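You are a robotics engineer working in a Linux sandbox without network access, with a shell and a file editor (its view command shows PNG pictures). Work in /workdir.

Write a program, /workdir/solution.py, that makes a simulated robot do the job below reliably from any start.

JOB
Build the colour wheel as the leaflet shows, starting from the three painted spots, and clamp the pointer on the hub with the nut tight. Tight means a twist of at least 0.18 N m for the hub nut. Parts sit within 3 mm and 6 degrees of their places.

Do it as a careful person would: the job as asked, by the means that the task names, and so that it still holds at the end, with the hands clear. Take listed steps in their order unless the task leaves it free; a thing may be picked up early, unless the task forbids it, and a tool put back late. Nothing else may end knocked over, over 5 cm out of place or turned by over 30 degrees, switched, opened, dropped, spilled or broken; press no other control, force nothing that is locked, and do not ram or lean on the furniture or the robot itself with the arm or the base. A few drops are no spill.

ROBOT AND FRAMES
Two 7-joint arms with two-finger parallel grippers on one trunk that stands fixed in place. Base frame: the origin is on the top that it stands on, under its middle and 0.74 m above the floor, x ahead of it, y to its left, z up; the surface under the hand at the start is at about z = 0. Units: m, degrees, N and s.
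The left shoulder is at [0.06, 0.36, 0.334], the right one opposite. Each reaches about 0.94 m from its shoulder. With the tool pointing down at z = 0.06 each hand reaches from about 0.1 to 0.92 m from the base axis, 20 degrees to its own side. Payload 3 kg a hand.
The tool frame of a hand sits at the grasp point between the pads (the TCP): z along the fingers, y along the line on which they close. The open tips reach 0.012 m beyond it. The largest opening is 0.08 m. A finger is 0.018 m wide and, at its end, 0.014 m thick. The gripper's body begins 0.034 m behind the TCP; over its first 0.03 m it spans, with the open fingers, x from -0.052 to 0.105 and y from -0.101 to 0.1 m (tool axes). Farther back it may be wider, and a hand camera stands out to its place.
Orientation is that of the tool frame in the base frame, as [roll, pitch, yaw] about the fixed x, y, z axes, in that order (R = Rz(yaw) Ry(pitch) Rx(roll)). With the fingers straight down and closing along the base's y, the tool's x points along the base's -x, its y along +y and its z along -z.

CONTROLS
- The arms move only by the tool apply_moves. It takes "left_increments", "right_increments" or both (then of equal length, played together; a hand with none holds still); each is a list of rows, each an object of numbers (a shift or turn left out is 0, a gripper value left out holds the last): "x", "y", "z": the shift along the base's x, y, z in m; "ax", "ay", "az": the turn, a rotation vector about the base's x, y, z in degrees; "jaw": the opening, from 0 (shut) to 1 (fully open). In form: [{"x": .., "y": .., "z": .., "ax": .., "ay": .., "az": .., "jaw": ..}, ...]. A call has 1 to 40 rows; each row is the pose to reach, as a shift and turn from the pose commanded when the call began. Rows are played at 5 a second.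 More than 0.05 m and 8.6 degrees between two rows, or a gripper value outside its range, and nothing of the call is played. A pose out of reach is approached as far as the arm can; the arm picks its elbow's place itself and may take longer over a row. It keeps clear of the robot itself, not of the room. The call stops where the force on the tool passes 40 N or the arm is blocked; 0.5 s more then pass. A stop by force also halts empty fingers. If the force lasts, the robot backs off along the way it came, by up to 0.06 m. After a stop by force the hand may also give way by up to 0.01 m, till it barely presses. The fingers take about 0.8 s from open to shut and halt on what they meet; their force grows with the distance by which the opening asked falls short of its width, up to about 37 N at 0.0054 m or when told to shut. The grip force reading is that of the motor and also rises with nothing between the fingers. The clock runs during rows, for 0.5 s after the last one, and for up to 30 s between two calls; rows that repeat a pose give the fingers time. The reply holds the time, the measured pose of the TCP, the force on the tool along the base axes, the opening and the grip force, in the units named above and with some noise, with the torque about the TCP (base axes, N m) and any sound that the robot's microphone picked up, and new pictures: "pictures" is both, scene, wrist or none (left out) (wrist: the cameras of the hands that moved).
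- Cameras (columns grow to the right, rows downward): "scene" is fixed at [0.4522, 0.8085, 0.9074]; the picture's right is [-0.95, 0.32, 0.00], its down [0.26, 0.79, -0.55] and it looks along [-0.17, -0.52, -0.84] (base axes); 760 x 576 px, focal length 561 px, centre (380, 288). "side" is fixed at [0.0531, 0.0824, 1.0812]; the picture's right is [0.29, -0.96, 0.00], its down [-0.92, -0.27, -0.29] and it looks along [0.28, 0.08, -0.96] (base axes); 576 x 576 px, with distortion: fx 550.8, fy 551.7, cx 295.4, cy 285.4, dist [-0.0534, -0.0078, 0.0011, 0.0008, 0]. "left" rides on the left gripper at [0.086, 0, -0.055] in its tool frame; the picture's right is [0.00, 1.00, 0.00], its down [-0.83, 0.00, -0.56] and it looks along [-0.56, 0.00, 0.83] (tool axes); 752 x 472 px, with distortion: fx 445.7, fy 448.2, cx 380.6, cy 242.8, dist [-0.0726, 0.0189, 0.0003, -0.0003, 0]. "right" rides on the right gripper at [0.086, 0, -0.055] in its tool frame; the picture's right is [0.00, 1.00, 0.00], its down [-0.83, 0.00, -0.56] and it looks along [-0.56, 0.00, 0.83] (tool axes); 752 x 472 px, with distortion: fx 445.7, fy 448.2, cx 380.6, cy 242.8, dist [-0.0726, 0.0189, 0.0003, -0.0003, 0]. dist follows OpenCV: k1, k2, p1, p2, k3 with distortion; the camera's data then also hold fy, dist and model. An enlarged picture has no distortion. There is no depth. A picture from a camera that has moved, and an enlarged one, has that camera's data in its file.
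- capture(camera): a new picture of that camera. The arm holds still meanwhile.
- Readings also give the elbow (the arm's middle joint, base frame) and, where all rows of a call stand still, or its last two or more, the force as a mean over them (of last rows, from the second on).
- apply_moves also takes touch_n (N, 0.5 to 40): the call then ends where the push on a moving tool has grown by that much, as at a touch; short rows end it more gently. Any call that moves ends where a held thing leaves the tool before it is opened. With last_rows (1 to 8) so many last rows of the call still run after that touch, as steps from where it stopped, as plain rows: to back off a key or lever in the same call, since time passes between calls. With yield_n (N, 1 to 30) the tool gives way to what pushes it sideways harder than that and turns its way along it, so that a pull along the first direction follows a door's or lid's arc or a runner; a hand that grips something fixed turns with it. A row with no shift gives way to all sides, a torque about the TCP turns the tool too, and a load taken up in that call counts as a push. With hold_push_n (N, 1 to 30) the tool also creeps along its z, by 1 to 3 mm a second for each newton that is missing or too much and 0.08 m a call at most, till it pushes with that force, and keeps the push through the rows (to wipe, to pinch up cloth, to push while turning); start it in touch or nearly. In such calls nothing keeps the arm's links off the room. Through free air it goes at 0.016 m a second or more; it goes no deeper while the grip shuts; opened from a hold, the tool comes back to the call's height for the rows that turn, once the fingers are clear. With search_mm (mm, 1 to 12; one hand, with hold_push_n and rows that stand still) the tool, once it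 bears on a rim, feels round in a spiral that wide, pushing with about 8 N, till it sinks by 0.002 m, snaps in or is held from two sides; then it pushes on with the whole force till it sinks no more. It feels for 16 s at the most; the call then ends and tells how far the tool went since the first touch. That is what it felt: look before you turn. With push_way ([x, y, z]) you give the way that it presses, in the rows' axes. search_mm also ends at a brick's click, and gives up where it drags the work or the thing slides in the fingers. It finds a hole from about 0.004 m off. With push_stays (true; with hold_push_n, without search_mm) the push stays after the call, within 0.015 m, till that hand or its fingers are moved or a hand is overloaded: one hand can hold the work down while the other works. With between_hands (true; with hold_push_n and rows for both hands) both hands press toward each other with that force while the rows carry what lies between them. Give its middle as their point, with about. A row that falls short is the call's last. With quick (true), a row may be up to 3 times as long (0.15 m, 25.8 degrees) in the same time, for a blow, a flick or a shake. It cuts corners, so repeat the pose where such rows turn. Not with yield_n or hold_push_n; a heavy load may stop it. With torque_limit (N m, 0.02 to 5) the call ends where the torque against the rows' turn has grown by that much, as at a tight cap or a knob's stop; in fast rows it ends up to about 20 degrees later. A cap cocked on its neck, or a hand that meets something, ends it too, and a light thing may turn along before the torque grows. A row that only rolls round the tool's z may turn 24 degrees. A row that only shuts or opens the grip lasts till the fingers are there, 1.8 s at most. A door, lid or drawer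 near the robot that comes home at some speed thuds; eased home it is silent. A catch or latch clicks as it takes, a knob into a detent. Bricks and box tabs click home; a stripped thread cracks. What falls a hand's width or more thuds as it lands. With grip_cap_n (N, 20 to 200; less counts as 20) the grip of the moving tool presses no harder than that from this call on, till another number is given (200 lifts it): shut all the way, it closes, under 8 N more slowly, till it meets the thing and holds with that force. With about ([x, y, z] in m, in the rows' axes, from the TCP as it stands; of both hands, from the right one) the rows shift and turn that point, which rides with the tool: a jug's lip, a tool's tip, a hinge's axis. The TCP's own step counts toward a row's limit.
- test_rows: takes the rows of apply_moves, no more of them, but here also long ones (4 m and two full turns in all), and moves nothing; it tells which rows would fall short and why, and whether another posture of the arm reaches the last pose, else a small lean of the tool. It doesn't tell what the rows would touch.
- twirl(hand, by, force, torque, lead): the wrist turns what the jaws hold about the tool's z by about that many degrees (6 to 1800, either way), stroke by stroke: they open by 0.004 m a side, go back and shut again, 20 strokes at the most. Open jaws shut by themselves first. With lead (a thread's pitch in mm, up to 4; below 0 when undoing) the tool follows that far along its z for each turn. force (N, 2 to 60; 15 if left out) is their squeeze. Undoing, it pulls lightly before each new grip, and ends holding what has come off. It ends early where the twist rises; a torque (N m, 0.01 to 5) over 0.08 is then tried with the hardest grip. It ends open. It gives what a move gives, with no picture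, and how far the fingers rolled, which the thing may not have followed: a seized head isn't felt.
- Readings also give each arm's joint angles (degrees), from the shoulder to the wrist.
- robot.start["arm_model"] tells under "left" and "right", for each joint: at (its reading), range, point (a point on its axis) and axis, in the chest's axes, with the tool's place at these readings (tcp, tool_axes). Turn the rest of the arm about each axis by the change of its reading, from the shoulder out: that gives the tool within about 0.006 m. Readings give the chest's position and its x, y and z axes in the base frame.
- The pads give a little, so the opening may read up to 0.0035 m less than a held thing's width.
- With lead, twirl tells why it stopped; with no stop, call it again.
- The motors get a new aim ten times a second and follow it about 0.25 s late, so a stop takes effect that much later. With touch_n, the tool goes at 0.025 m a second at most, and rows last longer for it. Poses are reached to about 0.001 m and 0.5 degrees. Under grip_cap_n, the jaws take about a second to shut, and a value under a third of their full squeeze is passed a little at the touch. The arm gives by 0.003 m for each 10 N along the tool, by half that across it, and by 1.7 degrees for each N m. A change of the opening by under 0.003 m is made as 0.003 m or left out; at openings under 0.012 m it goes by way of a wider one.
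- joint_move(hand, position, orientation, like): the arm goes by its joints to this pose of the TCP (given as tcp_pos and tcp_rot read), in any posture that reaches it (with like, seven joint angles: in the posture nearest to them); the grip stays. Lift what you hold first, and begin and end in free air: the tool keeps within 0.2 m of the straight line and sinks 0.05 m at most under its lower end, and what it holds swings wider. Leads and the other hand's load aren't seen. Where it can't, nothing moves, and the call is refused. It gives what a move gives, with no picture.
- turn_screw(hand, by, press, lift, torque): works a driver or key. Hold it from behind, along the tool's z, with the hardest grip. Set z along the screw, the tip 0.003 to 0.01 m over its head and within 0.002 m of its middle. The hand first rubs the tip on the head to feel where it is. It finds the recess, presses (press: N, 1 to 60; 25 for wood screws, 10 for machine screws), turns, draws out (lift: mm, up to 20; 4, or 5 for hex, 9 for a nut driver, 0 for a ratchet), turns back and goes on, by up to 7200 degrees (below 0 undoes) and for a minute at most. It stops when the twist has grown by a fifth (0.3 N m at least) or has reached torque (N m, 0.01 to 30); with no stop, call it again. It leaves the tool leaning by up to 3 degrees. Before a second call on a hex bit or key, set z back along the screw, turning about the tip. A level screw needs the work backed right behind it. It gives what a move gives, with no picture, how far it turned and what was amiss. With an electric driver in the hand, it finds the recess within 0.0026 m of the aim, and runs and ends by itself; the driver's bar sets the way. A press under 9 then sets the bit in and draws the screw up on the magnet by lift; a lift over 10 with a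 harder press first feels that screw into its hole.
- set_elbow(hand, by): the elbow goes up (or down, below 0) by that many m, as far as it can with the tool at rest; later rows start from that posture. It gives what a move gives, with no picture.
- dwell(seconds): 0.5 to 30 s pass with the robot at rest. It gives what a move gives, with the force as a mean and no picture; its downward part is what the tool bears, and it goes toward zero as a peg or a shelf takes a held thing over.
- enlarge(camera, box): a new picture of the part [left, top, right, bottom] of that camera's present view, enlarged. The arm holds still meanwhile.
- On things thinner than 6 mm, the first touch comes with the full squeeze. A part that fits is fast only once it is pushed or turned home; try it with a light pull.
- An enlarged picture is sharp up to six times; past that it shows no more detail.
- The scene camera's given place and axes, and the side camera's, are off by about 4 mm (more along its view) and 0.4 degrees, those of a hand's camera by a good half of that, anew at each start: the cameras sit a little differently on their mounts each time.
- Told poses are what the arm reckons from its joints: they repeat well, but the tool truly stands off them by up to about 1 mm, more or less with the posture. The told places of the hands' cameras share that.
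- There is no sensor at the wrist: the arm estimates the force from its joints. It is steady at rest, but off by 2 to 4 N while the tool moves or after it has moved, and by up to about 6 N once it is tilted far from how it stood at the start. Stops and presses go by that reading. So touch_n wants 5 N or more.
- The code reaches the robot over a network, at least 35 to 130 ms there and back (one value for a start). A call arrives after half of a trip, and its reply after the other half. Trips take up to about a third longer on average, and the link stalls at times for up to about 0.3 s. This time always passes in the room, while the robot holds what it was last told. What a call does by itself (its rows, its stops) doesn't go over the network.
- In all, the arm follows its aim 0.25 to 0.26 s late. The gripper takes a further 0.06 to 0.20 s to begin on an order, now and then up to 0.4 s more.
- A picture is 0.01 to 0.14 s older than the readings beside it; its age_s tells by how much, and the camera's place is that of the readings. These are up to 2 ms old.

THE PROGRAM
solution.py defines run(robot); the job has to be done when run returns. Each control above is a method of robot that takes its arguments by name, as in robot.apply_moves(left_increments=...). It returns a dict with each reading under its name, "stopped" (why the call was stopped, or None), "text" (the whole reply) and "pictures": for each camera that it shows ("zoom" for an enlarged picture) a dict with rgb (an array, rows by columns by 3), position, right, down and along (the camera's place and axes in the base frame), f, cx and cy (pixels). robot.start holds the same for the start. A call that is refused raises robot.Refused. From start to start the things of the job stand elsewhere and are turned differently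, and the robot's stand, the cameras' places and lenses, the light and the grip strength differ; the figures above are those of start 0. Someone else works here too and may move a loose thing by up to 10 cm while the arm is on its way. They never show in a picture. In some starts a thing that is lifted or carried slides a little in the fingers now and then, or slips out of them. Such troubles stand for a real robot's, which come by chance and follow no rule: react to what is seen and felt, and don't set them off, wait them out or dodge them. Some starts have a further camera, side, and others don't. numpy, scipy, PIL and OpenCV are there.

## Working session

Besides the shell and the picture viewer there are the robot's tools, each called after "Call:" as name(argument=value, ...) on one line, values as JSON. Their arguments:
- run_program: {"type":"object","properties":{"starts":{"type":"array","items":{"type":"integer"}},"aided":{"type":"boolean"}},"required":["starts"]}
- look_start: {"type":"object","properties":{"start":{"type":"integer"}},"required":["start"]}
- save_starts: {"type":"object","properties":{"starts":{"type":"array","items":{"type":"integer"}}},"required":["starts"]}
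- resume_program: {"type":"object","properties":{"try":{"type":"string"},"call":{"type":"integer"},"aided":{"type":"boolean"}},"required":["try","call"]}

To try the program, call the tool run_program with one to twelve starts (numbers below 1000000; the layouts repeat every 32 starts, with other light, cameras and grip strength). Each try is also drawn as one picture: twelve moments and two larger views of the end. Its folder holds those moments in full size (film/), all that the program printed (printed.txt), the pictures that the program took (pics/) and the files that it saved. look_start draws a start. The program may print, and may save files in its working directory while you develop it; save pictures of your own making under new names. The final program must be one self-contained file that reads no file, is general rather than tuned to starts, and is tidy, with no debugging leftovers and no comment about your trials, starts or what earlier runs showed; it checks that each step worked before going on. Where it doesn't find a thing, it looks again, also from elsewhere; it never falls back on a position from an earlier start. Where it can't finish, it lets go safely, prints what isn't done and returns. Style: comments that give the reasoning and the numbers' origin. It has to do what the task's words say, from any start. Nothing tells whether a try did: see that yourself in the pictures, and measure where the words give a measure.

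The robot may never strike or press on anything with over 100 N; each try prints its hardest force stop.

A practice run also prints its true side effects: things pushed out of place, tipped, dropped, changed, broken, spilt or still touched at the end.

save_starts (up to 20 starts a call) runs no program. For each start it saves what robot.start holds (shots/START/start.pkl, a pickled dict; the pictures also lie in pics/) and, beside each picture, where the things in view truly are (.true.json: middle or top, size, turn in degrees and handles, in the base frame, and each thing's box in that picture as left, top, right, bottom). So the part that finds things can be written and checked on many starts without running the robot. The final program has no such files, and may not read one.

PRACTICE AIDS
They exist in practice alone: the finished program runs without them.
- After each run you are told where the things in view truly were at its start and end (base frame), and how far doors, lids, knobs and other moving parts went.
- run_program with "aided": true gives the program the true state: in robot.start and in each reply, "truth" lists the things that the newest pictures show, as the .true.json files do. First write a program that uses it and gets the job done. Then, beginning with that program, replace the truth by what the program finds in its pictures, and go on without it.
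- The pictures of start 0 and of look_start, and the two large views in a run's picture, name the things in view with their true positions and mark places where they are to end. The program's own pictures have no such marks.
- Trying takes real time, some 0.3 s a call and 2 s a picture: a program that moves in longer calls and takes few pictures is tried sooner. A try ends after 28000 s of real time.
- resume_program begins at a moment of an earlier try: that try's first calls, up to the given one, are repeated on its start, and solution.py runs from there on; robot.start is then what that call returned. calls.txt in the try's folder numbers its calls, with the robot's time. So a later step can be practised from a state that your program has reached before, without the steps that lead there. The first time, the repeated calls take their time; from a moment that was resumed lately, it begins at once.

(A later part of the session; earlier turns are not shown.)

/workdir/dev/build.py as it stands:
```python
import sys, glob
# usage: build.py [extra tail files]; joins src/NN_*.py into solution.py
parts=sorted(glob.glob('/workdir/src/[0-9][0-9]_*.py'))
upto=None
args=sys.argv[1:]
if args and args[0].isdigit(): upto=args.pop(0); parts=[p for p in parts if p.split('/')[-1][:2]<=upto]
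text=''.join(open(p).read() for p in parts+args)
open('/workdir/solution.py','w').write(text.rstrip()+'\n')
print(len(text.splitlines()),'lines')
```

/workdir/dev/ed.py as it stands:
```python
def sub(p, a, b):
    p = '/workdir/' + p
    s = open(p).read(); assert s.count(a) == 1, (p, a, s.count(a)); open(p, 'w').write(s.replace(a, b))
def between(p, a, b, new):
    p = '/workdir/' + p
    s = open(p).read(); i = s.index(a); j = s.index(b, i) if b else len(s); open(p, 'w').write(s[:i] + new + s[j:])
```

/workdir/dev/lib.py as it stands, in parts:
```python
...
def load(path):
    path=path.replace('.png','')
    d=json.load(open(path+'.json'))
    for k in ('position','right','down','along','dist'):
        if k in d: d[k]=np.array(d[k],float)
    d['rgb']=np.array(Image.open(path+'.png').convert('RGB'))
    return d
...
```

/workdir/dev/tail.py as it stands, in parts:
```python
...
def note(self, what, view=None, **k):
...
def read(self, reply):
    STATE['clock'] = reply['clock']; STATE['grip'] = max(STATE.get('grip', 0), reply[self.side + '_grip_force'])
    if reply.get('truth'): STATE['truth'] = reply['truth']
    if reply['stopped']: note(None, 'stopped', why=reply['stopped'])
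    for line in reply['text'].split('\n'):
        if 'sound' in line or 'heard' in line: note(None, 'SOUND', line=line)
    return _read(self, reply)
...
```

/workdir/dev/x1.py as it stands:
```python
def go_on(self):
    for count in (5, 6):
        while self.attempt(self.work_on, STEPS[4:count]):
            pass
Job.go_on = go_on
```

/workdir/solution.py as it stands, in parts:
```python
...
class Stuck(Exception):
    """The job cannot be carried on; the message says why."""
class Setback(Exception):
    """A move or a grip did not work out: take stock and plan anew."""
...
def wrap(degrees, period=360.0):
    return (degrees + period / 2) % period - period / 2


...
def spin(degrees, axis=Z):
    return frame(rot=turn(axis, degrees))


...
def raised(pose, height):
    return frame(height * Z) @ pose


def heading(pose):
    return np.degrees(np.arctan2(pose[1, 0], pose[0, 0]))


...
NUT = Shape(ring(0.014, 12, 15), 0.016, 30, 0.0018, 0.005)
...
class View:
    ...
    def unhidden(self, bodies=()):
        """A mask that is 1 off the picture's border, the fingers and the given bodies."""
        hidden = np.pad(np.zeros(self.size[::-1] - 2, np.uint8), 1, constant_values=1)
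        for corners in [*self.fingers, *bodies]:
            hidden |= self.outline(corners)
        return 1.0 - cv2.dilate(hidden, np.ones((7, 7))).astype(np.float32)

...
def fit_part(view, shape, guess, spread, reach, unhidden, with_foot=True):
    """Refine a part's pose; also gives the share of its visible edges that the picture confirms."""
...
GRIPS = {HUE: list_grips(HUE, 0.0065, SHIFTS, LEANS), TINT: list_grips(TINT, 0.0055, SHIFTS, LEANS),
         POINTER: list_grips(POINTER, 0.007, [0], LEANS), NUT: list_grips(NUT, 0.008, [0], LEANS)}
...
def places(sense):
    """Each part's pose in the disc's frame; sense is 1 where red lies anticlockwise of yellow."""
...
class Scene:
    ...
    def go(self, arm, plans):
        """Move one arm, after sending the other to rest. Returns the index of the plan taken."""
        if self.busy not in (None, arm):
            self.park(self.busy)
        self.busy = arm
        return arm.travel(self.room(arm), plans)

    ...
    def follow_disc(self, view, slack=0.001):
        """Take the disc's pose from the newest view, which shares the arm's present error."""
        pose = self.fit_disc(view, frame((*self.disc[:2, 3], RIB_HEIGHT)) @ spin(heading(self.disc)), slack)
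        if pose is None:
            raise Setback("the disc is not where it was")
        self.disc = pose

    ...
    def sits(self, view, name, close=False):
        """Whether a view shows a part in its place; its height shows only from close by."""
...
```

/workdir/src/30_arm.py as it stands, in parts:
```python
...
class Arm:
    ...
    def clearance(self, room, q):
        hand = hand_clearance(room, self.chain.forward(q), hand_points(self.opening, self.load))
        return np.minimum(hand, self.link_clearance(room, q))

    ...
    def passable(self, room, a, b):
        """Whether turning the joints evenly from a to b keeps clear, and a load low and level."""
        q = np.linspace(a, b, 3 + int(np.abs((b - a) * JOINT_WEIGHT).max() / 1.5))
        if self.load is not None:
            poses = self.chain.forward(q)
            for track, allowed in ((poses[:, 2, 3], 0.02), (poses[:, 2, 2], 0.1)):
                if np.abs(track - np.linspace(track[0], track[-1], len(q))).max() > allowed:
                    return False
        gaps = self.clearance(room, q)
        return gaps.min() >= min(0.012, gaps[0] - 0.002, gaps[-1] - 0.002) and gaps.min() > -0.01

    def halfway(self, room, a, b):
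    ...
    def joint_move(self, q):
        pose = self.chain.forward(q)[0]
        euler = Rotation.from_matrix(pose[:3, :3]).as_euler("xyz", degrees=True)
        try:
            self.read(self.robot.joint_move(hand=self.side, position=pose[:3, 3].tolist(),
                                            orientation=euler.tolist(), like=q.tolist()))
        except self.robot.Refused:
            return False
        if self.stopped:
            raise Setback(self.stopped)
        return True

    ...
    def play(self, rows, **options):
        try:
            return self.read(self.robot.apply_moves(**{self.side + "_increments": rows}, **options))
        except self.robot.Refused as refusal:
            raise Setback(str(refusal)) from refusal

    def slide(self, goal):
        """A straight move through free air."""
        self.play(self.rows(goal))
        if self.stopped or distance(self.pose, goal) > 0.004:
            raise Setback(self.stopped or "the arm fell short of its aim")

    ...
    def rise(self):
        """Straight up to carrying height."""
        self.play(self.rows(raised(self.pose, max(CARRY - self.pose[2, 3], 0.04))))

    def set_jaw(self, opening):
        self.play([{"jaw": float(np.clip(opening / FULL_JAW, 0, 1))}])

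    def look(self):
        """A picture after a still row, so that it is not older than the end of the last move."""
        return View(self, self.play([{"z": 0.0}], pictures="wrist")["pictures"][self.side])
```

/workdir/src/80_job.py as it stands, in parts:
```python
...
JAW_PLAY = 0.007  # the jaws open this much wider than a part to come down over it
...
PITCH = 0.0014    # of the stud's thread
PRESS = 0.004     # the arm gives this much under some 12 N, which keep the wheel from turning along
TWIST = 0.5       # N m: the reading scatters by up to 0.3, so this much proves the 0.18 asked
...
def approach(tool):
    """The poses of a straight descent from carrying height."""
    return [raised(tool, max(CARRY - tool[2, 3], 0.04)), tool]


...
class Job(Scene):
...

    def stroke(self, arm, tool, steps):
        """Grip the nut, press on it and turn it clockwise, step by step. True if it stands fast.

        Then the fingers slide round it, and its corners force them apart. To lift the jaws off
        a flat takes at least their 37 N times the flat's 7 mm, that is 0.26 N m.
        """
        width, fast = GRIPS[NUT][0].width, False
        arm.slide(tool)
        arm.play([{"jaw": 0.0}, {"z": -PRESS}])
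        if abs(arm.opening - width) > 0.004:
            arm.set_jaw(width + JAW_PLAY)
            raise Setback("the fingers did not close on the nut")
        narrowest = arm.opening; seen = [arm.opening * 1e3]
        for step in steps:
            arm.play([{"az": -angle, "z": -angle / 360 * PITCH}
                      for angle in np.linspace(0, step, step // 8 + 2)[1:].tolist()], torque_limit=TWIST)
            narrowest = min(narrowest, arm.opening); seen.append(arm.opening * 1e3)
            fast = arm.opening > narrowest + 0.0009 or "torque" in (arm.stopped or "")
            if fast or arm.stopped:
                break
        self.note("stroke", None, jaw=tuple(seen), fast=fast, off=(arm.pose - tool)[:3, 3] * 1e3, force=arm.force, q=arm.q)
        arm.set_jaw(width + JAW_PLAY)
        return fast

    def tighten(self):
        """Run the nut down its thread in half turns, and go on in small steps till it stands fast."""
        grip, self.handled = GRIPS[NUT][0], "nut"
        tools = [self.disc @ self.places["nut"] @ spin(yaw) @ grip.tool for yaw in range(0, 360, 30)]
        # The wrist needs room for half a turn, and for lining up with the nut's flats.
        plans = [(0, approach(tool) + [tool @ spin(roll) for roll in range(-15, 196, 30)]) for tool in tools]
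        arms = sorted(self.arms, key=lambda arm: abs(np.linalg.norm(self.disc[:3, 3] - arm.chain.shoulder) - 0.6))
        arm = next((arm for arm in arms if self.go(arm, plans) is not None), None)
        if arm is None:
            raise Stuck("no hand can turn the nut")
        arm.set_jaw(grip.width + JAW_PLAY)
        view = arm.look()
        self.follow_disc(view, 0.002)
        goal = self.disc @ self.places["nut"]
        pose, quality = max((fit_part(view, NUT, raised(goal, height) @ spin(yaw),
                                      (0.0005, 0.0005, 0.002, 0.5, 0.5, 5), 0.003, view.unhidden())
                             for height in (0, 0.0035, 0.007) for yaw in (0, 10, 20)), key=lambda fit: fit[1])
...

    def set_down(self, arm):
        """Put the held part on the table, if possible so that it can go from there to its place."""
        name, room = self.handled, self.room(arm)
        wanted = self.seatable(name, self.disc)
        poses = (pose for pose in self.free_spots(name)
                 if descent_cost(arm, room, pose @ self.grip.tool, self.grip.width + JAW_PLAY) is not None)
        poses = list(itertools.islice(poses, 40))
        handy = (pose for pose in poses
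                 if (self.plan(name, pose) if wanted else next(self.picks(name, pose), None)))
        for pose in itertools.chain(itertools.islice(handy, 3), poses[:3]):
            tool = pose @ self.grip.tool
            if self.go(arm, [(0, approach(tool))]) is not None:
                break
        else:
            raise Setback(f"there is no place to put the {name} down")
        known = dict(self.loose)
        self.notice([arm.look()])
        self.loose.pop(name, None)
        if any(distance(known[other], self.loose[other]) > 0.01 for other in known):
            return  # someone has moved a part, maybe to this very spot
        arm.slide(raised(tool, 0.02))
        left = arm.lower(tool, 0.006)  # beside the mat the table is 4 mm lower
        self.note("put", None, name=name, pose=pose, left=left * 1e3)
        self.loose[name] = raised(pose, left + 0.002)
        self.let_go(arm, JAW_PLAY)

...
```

```bash
cd /workdir && grep -v -E " (split|refused|disc|part|check) " runs/033_start1/notes.txt | cut -c1-230 | sed -n 20,60p; echo; grep -E " (split|refused) " runs/033_start1/notes.txt | cut -c1-200 | head -12
```

```text
67 153s c48 shut d=-1.95 force=[-0.20 -0.60 0.80]
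68 154s c48 state 
73 165s c48 held name=nut q=0.99 pose=(355.2,300.3,94.6 h-119.7 s0.1) first=0 d=[0.13 -0.18 -0.31 -0.07 -0.19 0.09]
74 166s c48 align off=[-0.45 0.05 0.21 0.02 -0.06 -0.18]
75 167s c48 held name=nut q=1.00 pose=(355.3,300.0,78.2 h-119.6 s0.1) first=0 d=[0.12 -0.11 -0.25 -0.07 -0.11 0.07]
76 168s c48 align off=[1.00 -0.25 -0.30 -0.05 -0.11 0.23]
77 170s c48 stopped why=stopped in row 7 (left hand): the force on the tool changed by as much as was asked; the commanded pose now lies on the row's line, as far along as the tool got
77 170s c48 in left=7.60 off=[0.34 0.13 -7.60 -0.05 -0.11 0.23] force=[1.10 -1.30 1.00] q=[36 21 -32 143 -150 -21 -23]
79 172s c48 state 
82 176s c49 nut pose=(356.2,300.6,62.2 h7.1 s0.5) q=1.00 goal=(355.5,300.2,54.7 h-0.0 s0.1)
85 184s c49 stroke jaw=(26.00,25.70) fast=False off=[-0.13 0.03 -0.27] force=[-2.10 0.10 13] q=[34 21 -30 143 -151 -22 -164]
87 192s c49 SETBACK why=the arm fell short of its aim
90 198s c50 state 
93 206s c51 nut pose=(356.7,300.6,61.9 h0.8 s0.7) q=1.00 goal=(355.8,300.0,54.7 h0.0 s0.1)
96 214s c51 stroke jaw=(26.40,26.40) fast=False off=[-0.83 -0.12 -0.80] force=[-4.30 -0.90 13] q=[33 21 -28 143 -152 -21 -170]
100 220s c51 stroke jaw=(27.10,27.10) fast=False off=[-0.13 -0.32 -3.80] force=[-0.80 1.10 12] q=[22 20 -15 141 -165 -20 -207]
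104 224s c51 stroke jaw=(27.10,27.10) fast=False off=[0.17 -1.12 -3.20] force=[-0.90 1.80 12] q=[23 20 -15 141 -165 -20 -208]
108 229s c51 stroke jaw=(27.10,27.10) fast=False off=[0.27 -1.82 -2.70] force=[-1.60 5.90 13] q=[23 20 -15 141 -165 -20 -207]
112 233s c51 stroke jaw=(27.10,27.10) fast=False off=[0.37 -2.72 -2.00] force=[-2.00 5.00 12] q=[23 20 -15 141 -165 -20 -208]
114 236s c51 SETBACK why=the arm fell short of its aim
117 243s c52 state 
120 251s c52 nut pose=(356.0,298.6,61.1 h3.3 s0.6) q=1.00 goal=(355.2,298.1,54.6 h-0.0 s0.1)
123 259s c52 stroke jaw=(26.20,26.20) fast=False off=[-0.30 0.54 -0.56] force=[-1.00 -1.20 14] q=[34 21 -29 143 -151 -21 -168]
127 265s c52 stroke jaw=(27.10,27.10) fast=False off=[-0.30 -0.26 -3.96] force=[-3.00 5.30 13] q=[23 20 -15 141 -165 -20 -208]
131 269s c52 stroke jaw=(27.10,27.10) fast=False off=[-0.20 -0.96 -3.26] force=[-3.00 7.00 13] q=[23 20 -15 141 -165 -20 -208]
135 274s c52 stroke jaw=(27.10,27.10) fast=False off=[0.10 -1.96 -2.56] force=[-1.40 6.40 12] q=[23 20 -15 141 -165 -20 -208]
139 278s c52 stroke jaw=(27.10,27.10) fast=False off=[0.40 -2.76 -2.26] force=[-1.80 5.30 11] q=[23 20 -15 141 -165 -19 -208]
143 283s c52 stroke jaw=(27.10,27.10) fast=False off=[0.70 -3.56 -1.36] force=[0.70 3.70 12] q=[25 20 -16 141 -165 -19 -208]
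145 286s c52 SETBACK why=the arm fell short of its aim
148 294s c53 state 
151 301s c54 nut pose=(354.6,294.5,61.0 h17.8 s0.8) q=0.97 goal=(353.6,295.0,54.8 h0.0 s0.1)
154 310s c54 stroke jaw=(25.10,25.10) fast=False off=[0.60 -0.92 -0.80] force=[-2.50 -5.20 14] q=[-32 28 57 149 121 -27 -144]
156 317s c54 SETBACK why=the arm fell short of its aim
159 324s c55 state 
163 332s c56 nut pose=(354.7,294.2,60.0 h3.5 s0.7) q=1.00 goal=(353.6,294.8,54.4 h0.0 s0.1)
166 340s c56 stroke jaw=(26.40,26.40) fast=False off=[0.18 -0.26 -0.73] force=[-0.20 -0.30 15] q=[-33 28 58 149 120 -28 -128]
168 345s c56 SETBACK why=the arm fell short of its aim
174 415s c116 state 
177 421s c117 nut pose=(376.5,281.3,59.8 h6.0 s0.6) q=1.00 goal=(377.5,281.9,54.9 h0.8 s0.1)
180 429s c117 stroke jaw=(26.60,26.40) fast=False off=[-0.02 0.28 -0.92] force=[-6.50 0.10 27] q=[-30 7.50 35 166 -31 8.50 -108]
184 438s c117 stroke jaw=(26.60,26.60) fast=False off=[-0.32 -0.02 -3.92] force=[-5.60 0.90 12] q=[-85 55 76 159 -89 53 -209]

49 126s c46 split share=0.50 q=[-17 14 12 148 78 -2.20 73] goal=[-16 18 34 143 155 -24 40]
50 128s c46 split share=0.50 q=[-17 16 23 145 118 -13 55] goal=[-16 18 34 143 155 -24 40]
70 161s c48 split share=0.50 q=[38 17 -16 139 -79 0.60 -69] goal=[42 16 -37 143 -157 -26 -14]
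71 163s c48 split share=0.50 q=[41 17 -27 141 -117 -13 -44] goal=[42 16 -37 143 -157 -26 -14]
160 328s c56 split share=0.70 q=[-5.30 8.00 20 142 112 8.30 6.90] goal=[-17 16 35 143 159 -25 6.00]
361 603s c118 split share=0.15 q=[-86 45 78 161 -86 46 -206] goal=[-116 47 96 168 -77 58 -184]
361 603s c118 refused a=[-86 45 78 161 -86 46 -206] b=[-116 47 96 168 -77 58 -184]
543 792s c120 split share=0.15 q=[-86 43 79 161 -84 45 -203] goal=[-124 44 107 168 -69 60 -164]
543 792s c120 refused a=[-86 43 79 161 -84 45 -203] b=[-124 44 107 168 -69 60 -164]
721 969s c123 split share=0.30 q=[-89 40 81 161 -82 44 -202] goal=[-110 30 98 166 -67 43 -184]
721 969s c123 refused a=[-89 40 81 161 -82 44 -202] b=[-110 30 98 166 -67 43 -184]
```

```bash
cd /workdir && grep -E " (split|refused|SETBACK|stroke|nut|stopped) " runs/033_start20/notes.txt | cut -c1-200 | head -40; cat dev/off.py; python3 - <<'E'
import pickle
s=pickle.load(open('/workdir/runs/033_start20/start.pkl','rb'))
print(s['arm_model']['left']['range']); print(s['arm_model']['right']['range'])
E
```

```text
26 52s c3 split share=0.70 q=[60 44 8.30 80 2.90 60 -97] goal=[62 46 10 81 -8.95 54 -166]
27 53s c3 split share=0.30 q=[58 45 12 80 -3.10 59 -117] goal=[62 46 10 81 -8.95 54 -166]
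28 54s c3 split share=0.30 q=[57 46 14 80 -7.30 57 -130] goal=[62 46 10 81 -8.95 54 -166]
28 54s c3 refused a=[57 46 14 80 -7.30 57 -130] b=[62 46 10 81 -8.95 54 -166]
28 54s c3 refused a=[57 46 14 80 -7.30 57 -130] b=[63 39 7.75 94 -6.34 40 -148]
34 64s c4 split share=0.70 q=[67 36 1.60 96 -7.10 44 -73] goal=[68 38 -0.20 94 0.04 48 -52]
35 66s c4 split share=0.50 q=[66 37 2.60 95 -5.40 46 -61] goal=[68 38 -0.20 94 0.04 48 -52]
36 67s c4 split share=0.70 q=[66 38 1.90 94 -2.70 47 -54] goal=[68 38 -0.20 94 0.04 48 -52]
37 68s c4 split share=0.50 q=[66 38 1.90 94 -2.10 48 -53] goal=[68 38 -0.20 94 0.04 48 -52]
38 69s c4 split share=0.30 q=[66 38 1.80 94 -2.00 48 -52] goal=[68 38 -0.20 94 0.04 48 -52]
38 69s c4 refused a=[66 38 1.80 94 -2.00 48 -52] b=[68 38 -0.20 94 0.04 48 -52]
39 70s c4 split share=0.30 q=[67 38 1.00 95 -1.30 48 -48] goal=[68 37 1.06 95 -0.97 47 -36]
39 70s c4 refused a=[67 38 1.00 95 -1.30 48 -48] b=[68 37 1.06 95 -0.97 47 -36]
39 70s c4 refused a=[67 38 1.00 95 -1.30 48 -48] b=[70 37 -0.04 97 0.05 47 10]
39 70s c4 refused a=[67 38 1.00 95 -1.30 48 -48] b=[70 37 -0.98 97 0.78 47 -6.00]
39 70s c4 refused a=[67 38 1.00 95 -1.30 48 -48] b=[71 37 -1.95 96 1.53 47 -22]
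40 74s c4 refused a=[62 49 7.10 74 -4.80 66 -19] b=[62 55 11 61 -6.49 81 12]
41 75s c4 refused a=[54 55 22 64 -19 76 -8.00] b=[49 61 37 60 -32 86 8.00]
44 80s c4 split share=0.70 q=[54 46 20 92 -18 51 31] goal=[67 42 3.65 91 -3.26 47 42]
45 82s c4 split share=0.50 q=[60 44 12 91 -10 50 37] goal=[67 42 3.65 91 -3.26 47 42]
45 82s c4 refused a=[60 44 12 91 -10 50 37] b=[67 42 3.65 91 -3.26 47 42]
45 82s c4 refused a=[60 44 12 91 -10 50 37] b=[66 42 5.35 91 -4.80 47 58]
45 82s c4 refused a=[60 44 12 91 -10 50 37] b=[64 43 7.13 90 -6.44 47 74]
45 82s c4 refused a=[60 44 12 91 -10 50 37] b=[63 43 9.00 89 -8.19 48 90]
45 82s c4 refused a=[60 44 12 91 -10 50 37] b=[61 44 11 89 -10 48 106]
62 143s c47 split share=0.50 q=[-15 8.70 12 157 79 -1.20 74] goal=[-23 13 45 153 152 -20 48]
63 145s c47 split share=0.70 q=[-20 12 34 154 131 -14 55] goal=[-23 13 45 153 152 -20 48]
84 179s c49 split share=0.50 q=[54 14 -28 146 -76 1.20 30] goal=[60 12 -54 153 -154 -22 42]
85 181s c49 split share=0.50 q=[60 14 -44 150 -112 -11 34] goal=[60 12 -54 153 -154 -22 42]
91 188s c49 stopped why=stopped in row 7 (left hand): the force on the tool changed by as much as was asked; the commanded pose now lies on the row's line, as far along as the tool got
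96 200s c50 split share=0.70 q=[54 32 4.00 101 -2.40 47 -91] goal=[69 44 0.75 89 -0.69 47 -110]
97 202s c50 split share=0.70 q=[66 40 0.20 93 0.00 47 -105] goal=[69 44 0.75 89 -0.69 47 -110]
98 203s c50 split share=0.50 q=[66 42 1.50 91 -1.10 47 -107] goal=[69 44 0.75 89 -0.69 47 -110]
99 205s c50 split share=0.15 q=[66 42 1.70 91 -1.20 47 -107] goal=[69 44 0.75 89 -0.69 47 -110]
99 205s c50 refused a=[66 42 1.70 91 -1.20 47 -107] b=[69 44 0.75 89 -0.69 47 -110]
100 206s c50 split share=0.15 q=[66 42 2.80 91 -2.30 47 -111] goal=[69 44 0.75 89 -0.69 47 -140]
100 206s c50 refused a=[66 42 2.80 91 -2.30 47 -111] b=[69 44 0.75 89 -0.69 47 -140]
101 208s c50 split share=0.15 q=[64 42 4.80 90 -4.10 47 -119] goal=[69 44 0.75 89 -0.69 47 -170]
102 209s c50 split share=0.15 q=[63 43 6.40 90 -5.60 47 -126] goal=[69 44 0.75 89 -0.69 47 -170]
103 211s c50 split share=0.15 q=[62 43 7.80 90 -6.90 47 -131] goal=[69 44 0.75 89 -0.69 47 -170]
"""offline helpers: load the sources and logged views/states"""
import glob, pickle, types, sys, time, os
import numpy as np
from PIL import Image
np.set_printoptions(precision=2,suppress=True,linewidth=200)
for _p in sorted(glob.glob('/workdir/src/[0-9][0-9]_*.py')): exec(compile(open(_p).read(),_p,'exec'))
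_t=open('/workdir/dev/tail.py').read(); exec(_t[_t.index('def fmt('):_t.index('def note(')].replace('copy.deepcopy','__import__("copy").deepcopy'))
def _note(self,what,view=None,**k):
    if VERBOSE: print('   ',what,' '.join(f'{a}={fmt(b)}' for a,b in k.items()))
VERBOSE=False
Scene.note=Arm.note=_note
class FakeRobot:
    class Refused(Exception): pass
    def __init__(s,start): s.start=start
def start_of(run):
    p=f'/workdir/runs/{run}/start.pkl'
    return pickle.load(open(p if os.path.exists(p) else f"/workdir/shots/{run.split('start')[1]}/start.pkl",'rb'))
def job_at(run,state):
    job=Job(FakeRobot(start_of(run)))
    if not isinstance(state,dict): state=pickle.load(open(f'/workdir/runs/{run}/states.pkl','rb'))[state]
    restore(job,state)
    for a,s in zip(job.arms,state['arms']): a.q,a.pose,a.opening=s['q'],s['pose'],s['opening']
    return job
def log_of(run): return pickle.load(open(f'/workdir/runs/{run}/log.pkl','rb'))
def view_of(run,e):
    job=job_at(run,e['state']); arm=job.arms[e['side']=='right']; arm.pose,arm.opening=e['pose'],e['opening']
    v=View(arm,dict(e['pic'],rgb=cv2.imdecode(e['pic']['png'],1))); v.entry=e; v.tag=e['tag']
    return job,v
def save(p,im): Image.fromarray(np.clip(im,0,255).astype(np.uint8)).save(p)
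def montage(p,ims,cols,sc=1):
    ims=[cv2.resize(np.clip(i,0,255).astype(np.uint8),None,fx=sc,fy=sc,interpolation=cv2.INTER_AREA if sc<1 else cv2.INTER_CUBIC) for i in ims]
    h=max(i.shape[0] for i in ims); w=max(i.shape[1] for i in ims); M=np.zeros((-(-len(ims)//cols)*h,cols*w,3),np.uint8)
    for k,i in enumerate(ims): M[k//cols*h:k//cols*h+i.shape[0],k%cols*w:k%cols*w+i.shape[1]]=i if i.ndim==3 else i[...,None]
    save(p,M)
def draw(v,sets,box=None,sc=2):
    """sets: list of (pixels, colour)"""
    x0,y0,x1,y1=box or (0,0,*v.size); im=cv2.resize(v.rgb[y0:y1,x0:x1].astype(np.uint8),None,fx=sc,fy=sc,interpolation=cv2.INTER_CUBIC)
    for px,c in sets:
        for p in px: cv2.circle(im,tuple(np.round(((p-(x0,y0)+.5)*sc-.5)*16).astype(int).tolist()),20,c,-1,cv2.LINE_AA,4)
    return im
[[-164.0, 164.0], [-99.0, 99.0], [-164.0, 164.0], [6.0, 174.0], [-164.0, 164.0], [-33.0, 179.0], [-209.0, 119.0]]
[[-164.0, 164.0], [-99.0, 99.0], [-164.0, 164.0], [6.0, 174.0], [-164.0, 164.0], [-33.0, 179.0], [-209.0, 119.0]]
```

```bash
cd /workdir && grep -E " (split|refused|SETBACK|stroke|nut|stopped) " runs/033_start8/notes.txt | cut -c1-200 | head -24; sed -n 60,100p runs/033_start20/calls.txt | cut -c1-200
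```

```text
48 128s c47 split share=0.70 q=[32 4.90 5.70 161 105 -4.30 92] goal=[56 6.28 -0.06 160 135 -12 100]
69 161s c49 split share=0.50 q=[64 14 -24 146 -75 1.50 -27] goal=[77 13 -49 151 -155 -23 6.00]
70 163s c49 split share=0.50 q=[71 13 -37 149 -112 -11 -14] goal=[77 13 -49 151 -155 -23 6.00]
76 170s c49 stopped why=stopped in row 6 (left hand): the force on the tool changed by as much as was asked; the commanded pose now lies on the row's line, as far along as the tool got
82 184s c50 nut pose=(272.3,206.6,62.0 h-178.0 s1.1) q=1.00 goal=(271.5,207.4,54.6 h-179.4 s0.1)
85 192s c50 stroke jaw=(25.40,25.40) fast=False off=[-1.42 1.34 -1.30] force=[-1.70 2.60 10] q=[100 39 -30 113 31 37 77]
87 196s c50 SETBACK why=the arm fell short of its aim
88 196s c78 SETBACK why=the disc is not to be seen
89 225s c106 SETBACK why=the disc is not to be seen
90 254s c135 SETBACK why=the disc is not to be seen
91 284s c163 SETBACK why=the disc is not to be seen
92 313s c192 SETBACK why=the disc is not to be seen
93 342s c220 SETBACK why=the disc is not to be seen
94 372s c249 SETBACK why=the disc is not to be seen
95 401s c278 SETBACK why=the disc is not to be seen
96 431s c307 SETBACK why=the disc is not to be seen
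97 461s c336 SETBACK why=the disc is not to be seen
98 491s c364 SETBACK why=the disc is not to be seen
99 520s c392 SETBACK why=the disc is not to be seen
100 549s c420 SETBACK why=the disc is not to be seen
101 577s c448 SETBACK why=the disc is not to be seen
102 606s c478 SETBACK why=the disc is not to be seen
103 637s c506 SETBACK why=the disc is not to be seen
60 138.0 s apply_moves
61 140.6 s joint_move
62 143.3 s joint_move
63 145.3 s joint_move
64 146.7 s joint_move
65 147.4 s apply_moves
66 148.3 s apply_moves
67 149.1 s apply_moves
68 150.1 s apply_moves
69 152.5 s apply_moves
70 154.2 s apply_moves
71 155.2 s apply_moves
72 156.0 s apply_moves
73 160.4 s joint_move
74 163.4 s joint_move
75 164.2 s apply_moves
76 166.9 s joint_move
77 167.9 s apply_moves
78 168.7 s apply_moves
79 170.6 s apply_moves
80 172.4 s apply_moves
81 173.4 s apply_moves
82 174.6 s apply_moves
83 176.3 s joint_move
84 179.2 s joint_move
85 181.0 s joint_move
86 182.8 s joint_move
87 183.5 s apply_moves
88 184.7 s apply_moves
89 185.5 s apply_moves
90 186.4 s apply_moves
91 188.4 s apply_moves
92 189.4 s apply_moves
93 190.5 s apply_moves
94 195.1 s joint_move
95 198.5 s joint_move
96 200.3 s joint_move
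97 201.6 s joint_move
98 202.6 s joint_move
99 204.6 s joint_move
100 206.3 s joint_move
```

```bash
cd /workdir && cat > dev/e1.py <<'E'
exec(open('dev/ed.py').read())
sub('src/30_arm.py', '''        gaps = self.clearance(room, q)
        return gaps.min() >= min(0.012, gaps[0] - 0.002, gaps[-1] - 0.002) and gaps.min() > -0.01
''', '''        # Either end may be tight, but the way must lead out of a tight start and keep out.
        gaps = self.clearance(room, q)
        needed = np.minimum(min(0.012, gaps[-1] - 0.002), np.maximum.accumulate(gaps) - 0.002)
        return gaps[-1] > -0.01 and np.all(gaps >= needed)
''')
sub('src/30_arm.py', '''        except self.robot.Refused:
            return False
''', '''        except self.robot.Refused as refusal:
            self.note("refusal", None, why=str(refusal), q=q)
            return False
''')
p='src/80_job.py'
s=open(p).read()
a=s.index('    def stroke(self'); b=s.index('    def set_down(self')
s=s[:a]+'''    def stroke(self, arm, tool, steps):
        """Grip the nut, press on it and turn it clockwise, step by step. True if it stands fast.

        Then the fingers slide round it, and its corners force them apart. To lift the jaws off a
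        flat takes their squeeze times the flat's 7 mm: 0.19 N m even with a weak 27 N and no friction.
        """
        width, fast = GRIPS[NUT][0].width, False
        arm.slide(tool)
        arm.play([{"jaw": 0.0}, {"z": -PRESS}])
        if abs(arm.opening - width) > 0.004:
            arm.set_jaw(width + JAW_PLAY)
            raise Setback("the fingers did not close on the nut")
        narrowest = arm.opening; seen = [arm.opening * 1e3]
        for step in steps:
            arm.play([{"az": -angle, "z": -angle / 360 * PITCH}
                      for angle in np.linspace(0, step, step // 8 + 2)[1:].tolist()], torque_limit=TWIST)
            narrowest = min(narrowest, arm.opening); seen.append(arm.opening * 1e3)
            fast = arm.opening > narrowest + 0.0009 or "torque" in (arm.stopped or "")
            if fast or arm.stopped:
                break
        self.note("stroke", None, jaw=" ".join(f"{s:.1f}" for s in seen), fast=fast, by=wrap(heading(arm.pose) - heading(tool)), off=(arm.pose - tool)[:3, 3] * 1e3, force=arm.force, q=arm.q)
        stopped = arm.stopped
        arm.set_jaw(width + JAW_PLAY)
        if stopped and not fast:
            raise Setback(stopped)
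        return fast

    def tighten(self):
        """Run the nut down its thread in long strokes, and go on in small steps till it stands fast."""
        grip, self.handled = GRIPS[NUT][0], "nut"
        tools = [self.disc @ self.places["nut"] @ spin(yaw) @ grip.tool for yaw in range(0, 360, 30)]
        # The wrist needs room for a stroke, and for lining up with the nut's flats.
        rolls = range(-15, STROKE + 16, 30)
        plans = [(0, approach(tool) + [tool @ spin(roll) for roll in rolls]) for tool in tools]
        arms = sorted(self.arms, key=lambda arm: abs(np.linalg.norm(self.disc[:3, 3] - arm.chain.shoulder) - 0.6))
        arm = next((arm for arm in arms if self.go(arm, plans) is not None), None)
        if arm is None:
            raise Stuck("no hand can turn the nut")
        arm.set_jaw(grip.width + JAW_PLAY)
        view = arm.look()
        self.follow_disc(view, 0.002)
        goal = self.disc @ self.places["nut"]
        pose, quality = max((fit_part(view, NUT, raised(goal, height) @ spin(yaw),
                                      (0.0005, 0.0005, 0.002, 0.5, 0.5, 5), 0.003, view.unhidden())
                             for height in (0, 0.0035, 0.007) for yaw in (0, 10, 20)), key=lambda fit: fit[1])
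        self.note("nut", view, pose=pose, q=quality, goal=goal)
        if quality < 0.8:
            del self.seated["nut"]
            raise Setback("the nut is not on the stud")
        tool = goal @ spin(heading(pose) - heading(goal)) @ grip.tool
        tool = tool @ spin(NUT.period * round(wrap(heading(tool) - heading(arm.pose)) / NUT.period))
        left, lead = pose[2, 3] - goal[2, 3], PITCH * STROKE / 360
        while left > lead + 0.0005:  # the picture gives the height to 0.5 mm
            self.stroke(arm, raised(tool, left), [STROKE])
            left -= lead
        # Up to four more turns, in quarters. The nut must stand fast in two of them.
        quarters = (self.stroke(arm, raised(tool, max(left - k * PITCH / 4, 0)), [9] * 10) for k in range(16))
        self.tight = any(quarters) and any(quarters)
        arm.rise()
        view = arm.look()
        self.follow_disc(view, 0.002)
        if not (self.tight and self.sits(view, "nut", True)):
            self.tight = False
            raise Setback("the nut does not come tight on the pointer")

'''+s[b:]
s=s.replace('''PRESS = 0.004 ''','''STROKE = 120      # well under half a turn, so that the shortest way back is the way it came
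PRESS = 0.004 ''')
open(p,'w').write(s)
E
python3 dev/e1.py && python3 dev/build.py dev/tail.py dev/x1.py && python3 -c "import ast;ast.parse(open('solution.py').read())"
```

```text
1852 lines
```

Call:
run_program(starts=[1,8,20,6])

```text
start 1: the program ran to its end; ended at 602 s after 282 calls; force stops 0; side effects: none; picture: runs/034_start1/film.png
truly, at the start (base frame, m): colour wheel disc middle [0.355, 0.3, 0.028], turned -90.0 degrees; primrose tint tile middle [0.325, -0.148, 0.01], turned 75.0 degrees; peach tint tile middle [0.395, 0.003, 0.011], turned -90.0 degrees; rose tint tile middle [0.406, 0.627, 0.011], turned 151.0 degrees; lilac tint tile middle [0.206, -0.007, 0.011], turned -94.0 degrees; sky tint tile middle [0.363, 0.071, 0.011], turned -4.0 degrees; mint tint tile middle [0.376, 0.482, 0.011], turned 177.0 degrees; yellow hue tile middle [0.179, 0.503, 0.009], turned -5.0 degrees; yellow orange hue tile middle [0.285, 0.492, 0.011], turned 173.0 degrees; orange hue tile middle [0.315, 0.003, 0.011], turned -90.0 degrees; red orange hue tile middle [0.315, 0.689, 0.011], turned -90.0 degrees; red hue tile middle [0.471, -0.008, 0.011], turned -167.0 degrees; red violet hue tile middle [0.495, 0.728, 0.011], turned -18.0 degrees; violet hue tile middle [0.395, -0.089, 0.011], turned -90.0 degrees; blue violet hue tile middle [0.194, 0.591, 0.011], turned 130.0 degrees; blue hue tile middle [0.213, -0.128, 0.011], turned 96.0 degrees
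truly, at the end (base frame, m): colour wheel disc middle [0.356, 0.3, 0.028], turned -90.0 degrees; primrose tint tile middle [0.326, -0.149, 0.01], turned 74.0 degrees; peach tint tile middle [0.395, 0.003, 0.011], turned -90.0 degrees; rose tint tile middle [0.407, 0.627, 0.011], turned 151.0 degrees; lilac tint tile middle [0.206, -0.007, 0.011], turned -94.0 degrees; sky tint tile middle [0.363, 0.071, 0.011], turned -4.0 degrees; mint tint tile middle [0.377, 0.482, 0.011], turned 177.0 degrees; yellow hue tile middle [0.179, 0.503, 0.009], turned -5.0 degrees; yellow orange hue tile middle [0.286, 0.492, 0.011], turned 173.0 degrees; orange hue tile middle [0.315, 0.003, 0.011], turned -90.0 degrees; red orange hue tile middle [0.316, 0.689, 0.011], turned -90.0 degrees; red hue tile middle [0.471, -0.008, 0.011], turned -167.0 degrees; red violet hue tile middle [0.496, 0.728, 0.011], turned -18.0 degrees; violet hue tile middle [0.395, -0.089, 0.011], turned -90.0 degrees; blue violet hue tile middle [0.195, 0.591, 0.011], turned 130.0 degrees; blue hue tile middle [0.213, -0.128, 0.011], turned 96.0 degrees
real 702 cpu 64 pictures 49 seated 2 tight True grip 43.7

start 8: the program ran to its end; ended at 625 s after 420 calls; force stops 0; side effects: none; picture: runs/034_start8/film.png
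truly, at the start (base frame, m): colour wheel disc middle [0.272, 0.208, 0.028], turned 90.0 degrees; primrose tint tile middle [0.265, -0.189, 0.011], turned -90.0 degrees; peach tint tile middle [0.379, -0.086, 0.011], turned 124.0 degrees; rose tint tile middle [0.345, 0.497, 0.011], turned -90.0 degrees; lilac tint tile middle [0.146, -0.087, 0.011], turned -150.0 degrees; sky tint tile middle [0.256, -0.034, 0.011], turned -153.0 degrees; mint tint tile middle [0.265, 0.405, 0.011], turned -90.0 degrees; yellow hue tile middle [0.197, 0.4, 0.011], turned 81.0 degrees; yellow orange hue tile middle [0.225, 0.511, 0.011], turned 164.0 degrees; orange hue tile middle [0.423, 0.001, 0.011], turned 156.0 degrees; red orange hue tile middle [0.308, 0.599, 0.011], turned -170.0 degrees; red hue tile middle [0.345, -0.005, 0.011], turned -90.0 degrees; red violet hue tile middle [0.345, 0.405, 0.011], turned -90.0 degrees; violet hue tile middle [0.39, -0.18, 0.011], turned -165.0 degrees; blue violet hue tile middle [0.132, 0.497, 0.01], turned 134.0 degrees; blue hue tile middle [0.184, -0.224, 0.011], turned 101.0 degrees
truly, at the end (base frame, m): colour wheel disc middle [0.277, 0.205, 0.028], turned 90.0 degrees; primrose tint tile middle [0.266, -0.188, 0.011], turned -90.0 degrees; peach tint tile middle [0.38, -0.085, 0.011], turned 124.0 degrees; rose tint tile middle [0.346, 0.498, 0.011], turned -90.0 degrees; lilac tint tile middle [0.147, -0.086, 0.011], turned -150.0 degrees; sky tint tile middle [0.257, -0.033, 0.011], turned -153.0 degrees; mint tint tile middle [0.266, 0.406, 0.011], turned -90.0 degrees; yellow hue tile middle [0.198, 0.401, 0.011], turned 81.0 degrees; yellow orange hue tile middle [0.226, 0.512, 0.011], turned 164.0 degrees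; orange hue tile middle [0.424, 0.002, 0.011], turned 156.0 degrees; red orange hue tile middle [0.309, 0.6, 0.011], turned -170.0 degrees; red hue tile middle [0.346, -0.004, 0.011], turned -90.0 degrees; red violet hue tile middle [0.346, 0.406, 0.011], turned -90.0 degrees; violet hue tile middle [0.391, -0.179, 0.011], turned -165.0 degrees; blue violet hue tile middle [0.132, 0.498, 0.01], turned 135.0 degrees; blue hue tile middle [0.185, -0.223, 0.011], turned 101.0 degrees
real 761 cpu 67 pictures 51 seated 2 tight True grip 29.7

start 20: the program ran to its end; ended at 803 s after 1031 calls; force stops 0; side effects: none; picture: runs/034_start20/film.png
truly, at the start (base frame, m): colour wheel disc middle [0.305, 0.3, 0.028], turned -90.0 degrees; primrose tint tile middle [0.265, -0.089, 0.011], turned -90.0 degrees; peach tint tile middle [0.362, 0.072, 0.011], turned 154.0 degrees; rose tint tile middle [0.363, 0.573, 0.011], turned 19.0 degrees; lilac tint tile middle [0.142, 0.024, 0.011], turned -122.0 degrees; sky tint tile middle [0.367, -0.137, 0.011], turned 64.0 degrees; mint tint tile middle [0.281, 0.502, 0.011], turned -152.0 degrees; yellow hue tile middle [0.167, 0.499, 0.011], turned -62.0 degrees; yellow orange hue tile middle [0.265, 0.597, 0.011], turned -90.0 degrees; orange hue tile middle [0.248, 0.03, 0.011], turned -41.0 degrees; red orange hue tile middle [0.265, 0.689, 0.011], turned -90.0 degrees; red hue tile middle [0.464, -0.053, 0.011], turned -51.0 degrees; red violet hue tile middle [0.178, 0.695, 0.011], turned 13.0 degrees; violet hue tile middle [0.351, -0.022, 0.011], turned -114.0 degrees; blue violet hue tile middle [0.338, 0.681, 0.011], turned 75.0 degrees; blue hue tile middle [0.169, -0.109, 0.011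], turned -117.0 degrees
truly, at the end (base frame, m): colour wheel disc middle [0.306, 0.301, 0.028], turned -90.0 degrees; primrose tint tile middle [0.266, -0.088, 0.011], turned -90.0 degrees; peach tint tile middle [0.363, 0.073, 0.011], turned 154.0 degrees; rose tint tile middle [0.364, 0.574, 0.011], turned 19.0 degrees; lilac tint tile middle [0.143, 0.025, 0.011], turned -122.0 degrees; sky tint tile middle [0.368, -0.136, 0.011], turned 64.0 degrees; mint tint tile middle [0.282, 0.503, 0.011], turned -152.0 degrees; yellow hue tile middle [0.168, 0.5, 0.011], turned -62.0 degrees; yellow orange hue tile middle [0.266, 0.598, 0.011], turned -90.0 degrees; orange hue tile middle [0.249, 0.031, 0.011], turned -41.0 degrees; red orange hue tile middle [0.266, 0.69, 0.011], turned -90.0 degrees; red hue tile middle [0.465, -0.052, 0.011], turned -51.0 degrees; red violet hue tile middle [0.179, 0.696, 0.011], turned 13.0 degrees; violet hue tile middle [0.352, -0.021, 0.011], turned -114.0 degrees; blue violet hue tile middle [0.339, 0.682, 0.011], turned 75.0 degrees; blue hue tile middle [0.17, -0.108, 0.011], turned -117.0 degrees
real 864 cpu 104 pictures 55 seated 2 tight True grip 26.8

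start 6: the program ran to its end; ended at 525 s after 269 calls; force stops 0; side effects: none; picture: runs/034_start6/film.png
truly, at the start (base frame, m): colour wheel disc middle [0.355, 0.3, 0.028], turned -90.0 degrees; primrose tint tile middle [0.315, -0.089, 0.011], turned -90.0 degrees; peach tint tile middle [0.527, -0.015, 0.009], turned 101.0 degrees; rose tint tile middle [0.395, 0.597, 0.011], turned -90.0 degrees; lilac tint tile middle [0.381, -0.072, 0.011], turned -108.0 degrees; sky tint tile middle [0.315, 0.095, 0.011], turned -90.0 degrees; mint tint tile middle [0.318, 0.495, 0.011], turned 125.0 degrees; yellow hue tile middle [0.229, 0.497, 0.011], turned -58.0 degrees; yellow orange hue tile middle [0.318, 0.61, 0.011], turned 153.0 degrees; orange hue tile middle [0.487, -0.114, 0.011], turned -56.0 degrees; red orange hue tile middle [0.33, 0.73, 0.011], turned 143.0 degrees; red hue tile middle [0.395, 0.095, 0.011], turned -90.0 degrees; red violet hue tile middle [0.395, 0.505, 0.011], turned -90.0 degrees; violet hue tile middle [0.449, -0.022, 0.011], turned -88.0 degrees; blue violet hue tile middle [0.235, 0.597, 0.011], turned -90.0 degrees; blue hue tile middle [0.216, -0.125, 0.011], turned -67.0 degrees
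truly, at the end (base frame, m): colour wheel disc middle [0.355, 0.298, 0.028], turned -90.0 degrees; primrose tint tile middle [0.315, -0.09, 0.011], turned -90.0 degrees; peach tint tile middle [0.528, -0.015, 0.009], turned 101.0 degrees; rose tint tile middle [0.396, 0.596, 0.011], turned -90.0 degrees; lilac tint tile middle [0.381, -0.073, 0.011], turned -108.0 degrees; sky tint tile middle [0.315, 0.094, 0.011], turned -90.0 degrees; mint tint tile middle [0.318, 0.494, 0.011], turned 125.0 degrees; yellow hue tile middle [0.229, 0.496, 0.011], turned -58.0 degrees; yellow orange hue tile middle [0.319, 0.609, 0.011], turned 153.0 degrees; orange hue tile middle [0.487, -0.115, 0.011], turned -56.0 degrees; red orange hue tile middle [0.331, 0.729, 0.011], turned 143.0 degrees; red hue tile middle [0.395, 0.094, 0.011], turned -90.0 degrees; red violet hue tile middle [0.395, 0.504, 0.011], turned -90.0 degrees; violet hue tile middle [0.449, -0.023, 0.011], turned -88.0 degrees; blue violet hue tile middle [0.236, 0.596, 0.011], turned -90.0 degrees; blue hue tile middle [0.216, -0.126, 0.011], turned -67.0 degrees
real 688 cpu 57 pictures 38 seated 2 tight True grip 39.9
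```

```bash
cd /workdir; for s in 1 8 20 6; do echo "== $s"; f=runs/034_start$s/notes.txt; for k in stroke SETBACK refusal SOUND; do echo -n "$k $(grep -c " $k " $f)  "; done; echo; grep " refusal " $f | sed 's/.*why=//; s/q=.*//' | sed 's/[0-9.]\+/N/g' | sort | uniq -c | sort -rn | head -3 | cut -c1-300; grep -E " (SETBACK|SOUND|nut) " $f | cut -c1-150 | head -6; done
```

```text
== 1
stroke 21  SETBACK 11  refusal 8  SOUND 0  
      8 it found no way there; nothing moved 
82 179s c46 nut pose=(356.3,300.5,62.4 h7.4 s0.5) q=1.00 goal=(355.5,300.6,54.8 h0.1 s0.1)
87 191s c46 SETBACK why=the arm fell short of its aim
94 207s c48 nut pose=(356.6,301.6,61.9 h3.7 s0.5) q=1.00 goal=(355.7,301.0,54.5 h0.3 s0.1)
99 219s c48 SETBACK why=the arm fell short of its aim
105 232s c50 nut pose=(356.4,301.4,61.4 h1.3 s0.5) q=1.00 goal=(355.6,301.0,54.5 h0.4 s0.1)
114 255s c50 SETBACK why=the arm fell short of its aim
== 8
stroke 21  SETBACK 12  refusal 95  SOUND 0  
     95 it found no way there; nothing moved 
82 183s c47 nut pose=(271.5,207.5,61.8 h178.9 s0.6) q=1.00 goal=(271.6,208.0,54.7 h-179.6 s0.1)
87 195s c47 SETBACK why=the arm fell short of its aim
94 206s c49 nut pose=(272.1,207.4,61.3 h179.1 s0.5) q=1.00 goal=(272.1,208.0,54.7 h-179.6 s0.1)
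99 219s c49 SETBACK why=the arm fell short of its aim
106 230s c50 nut pose=(272.5,207.3,61.4 h-150.6 s0.7) q=1.00 goal=(272.5,208.2,54.8 h-179.6 s0.1)
111 242s c50 SETBACK why=the arm fell short of its aim
== 20
stroke 21  SETBACK 11  refusal 640  SOUND 0  
    640 it found no way there; nothing moved 
141 317s c86 nut pose=(305.8,298.3,62.0 h-7.9 s0.6) q=1.00 goal=(305.5,298.9,54.7 h-0.1 s0.1)
146 330s c86 SETBACK why=the arm fell short of its aim
156 349s c87 nut pose=(305.7,298.3,61.2 h-1.9 s0.6) q=1.00 goal=(305.4,298.9,54.5 h-0.1 s0.1)
165 373s c87 SETBACK why=the arm fell short of its aim
175 392s c89 nut pose=(305.8,297.9,60.9 h-3.1 s0.7) q=1.00 goal=(305.2,298.9,54.4 h-0.1 s0.1)
180 404s c89 SETBACK why=the arm fell short of its aim
== 6
stroke 21  SETBACK 5  refusal 7  SOUND 0  
      7 it found no way there; nothing moved 
87 180s c48 nut pose=(355.3,299.7,62.2 h18.3 s1.0) q=1.00 goal=(354.4,300.3,54.3 h0.2 s0.1)
108 236s c48 SETBACK why=the arm fell short of its aim
115 253s c50 nut pose=(354.7,299.8,59.9 h2.5 s0.6) q=1.00 goal=(353.8,299.3,54.3 h0.2 s0.0)
120 265s c50 SETBACK why=the arm fell short of its aim
128 284s c52 nut pose=(354.9,299.7,59.3 h5.1 s0.6) q=1.00 goal=(354.1,299.2,54.3 h0.2 s0.1)
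157 359s c52 SETBACK why=the arm fell short of its aim
```

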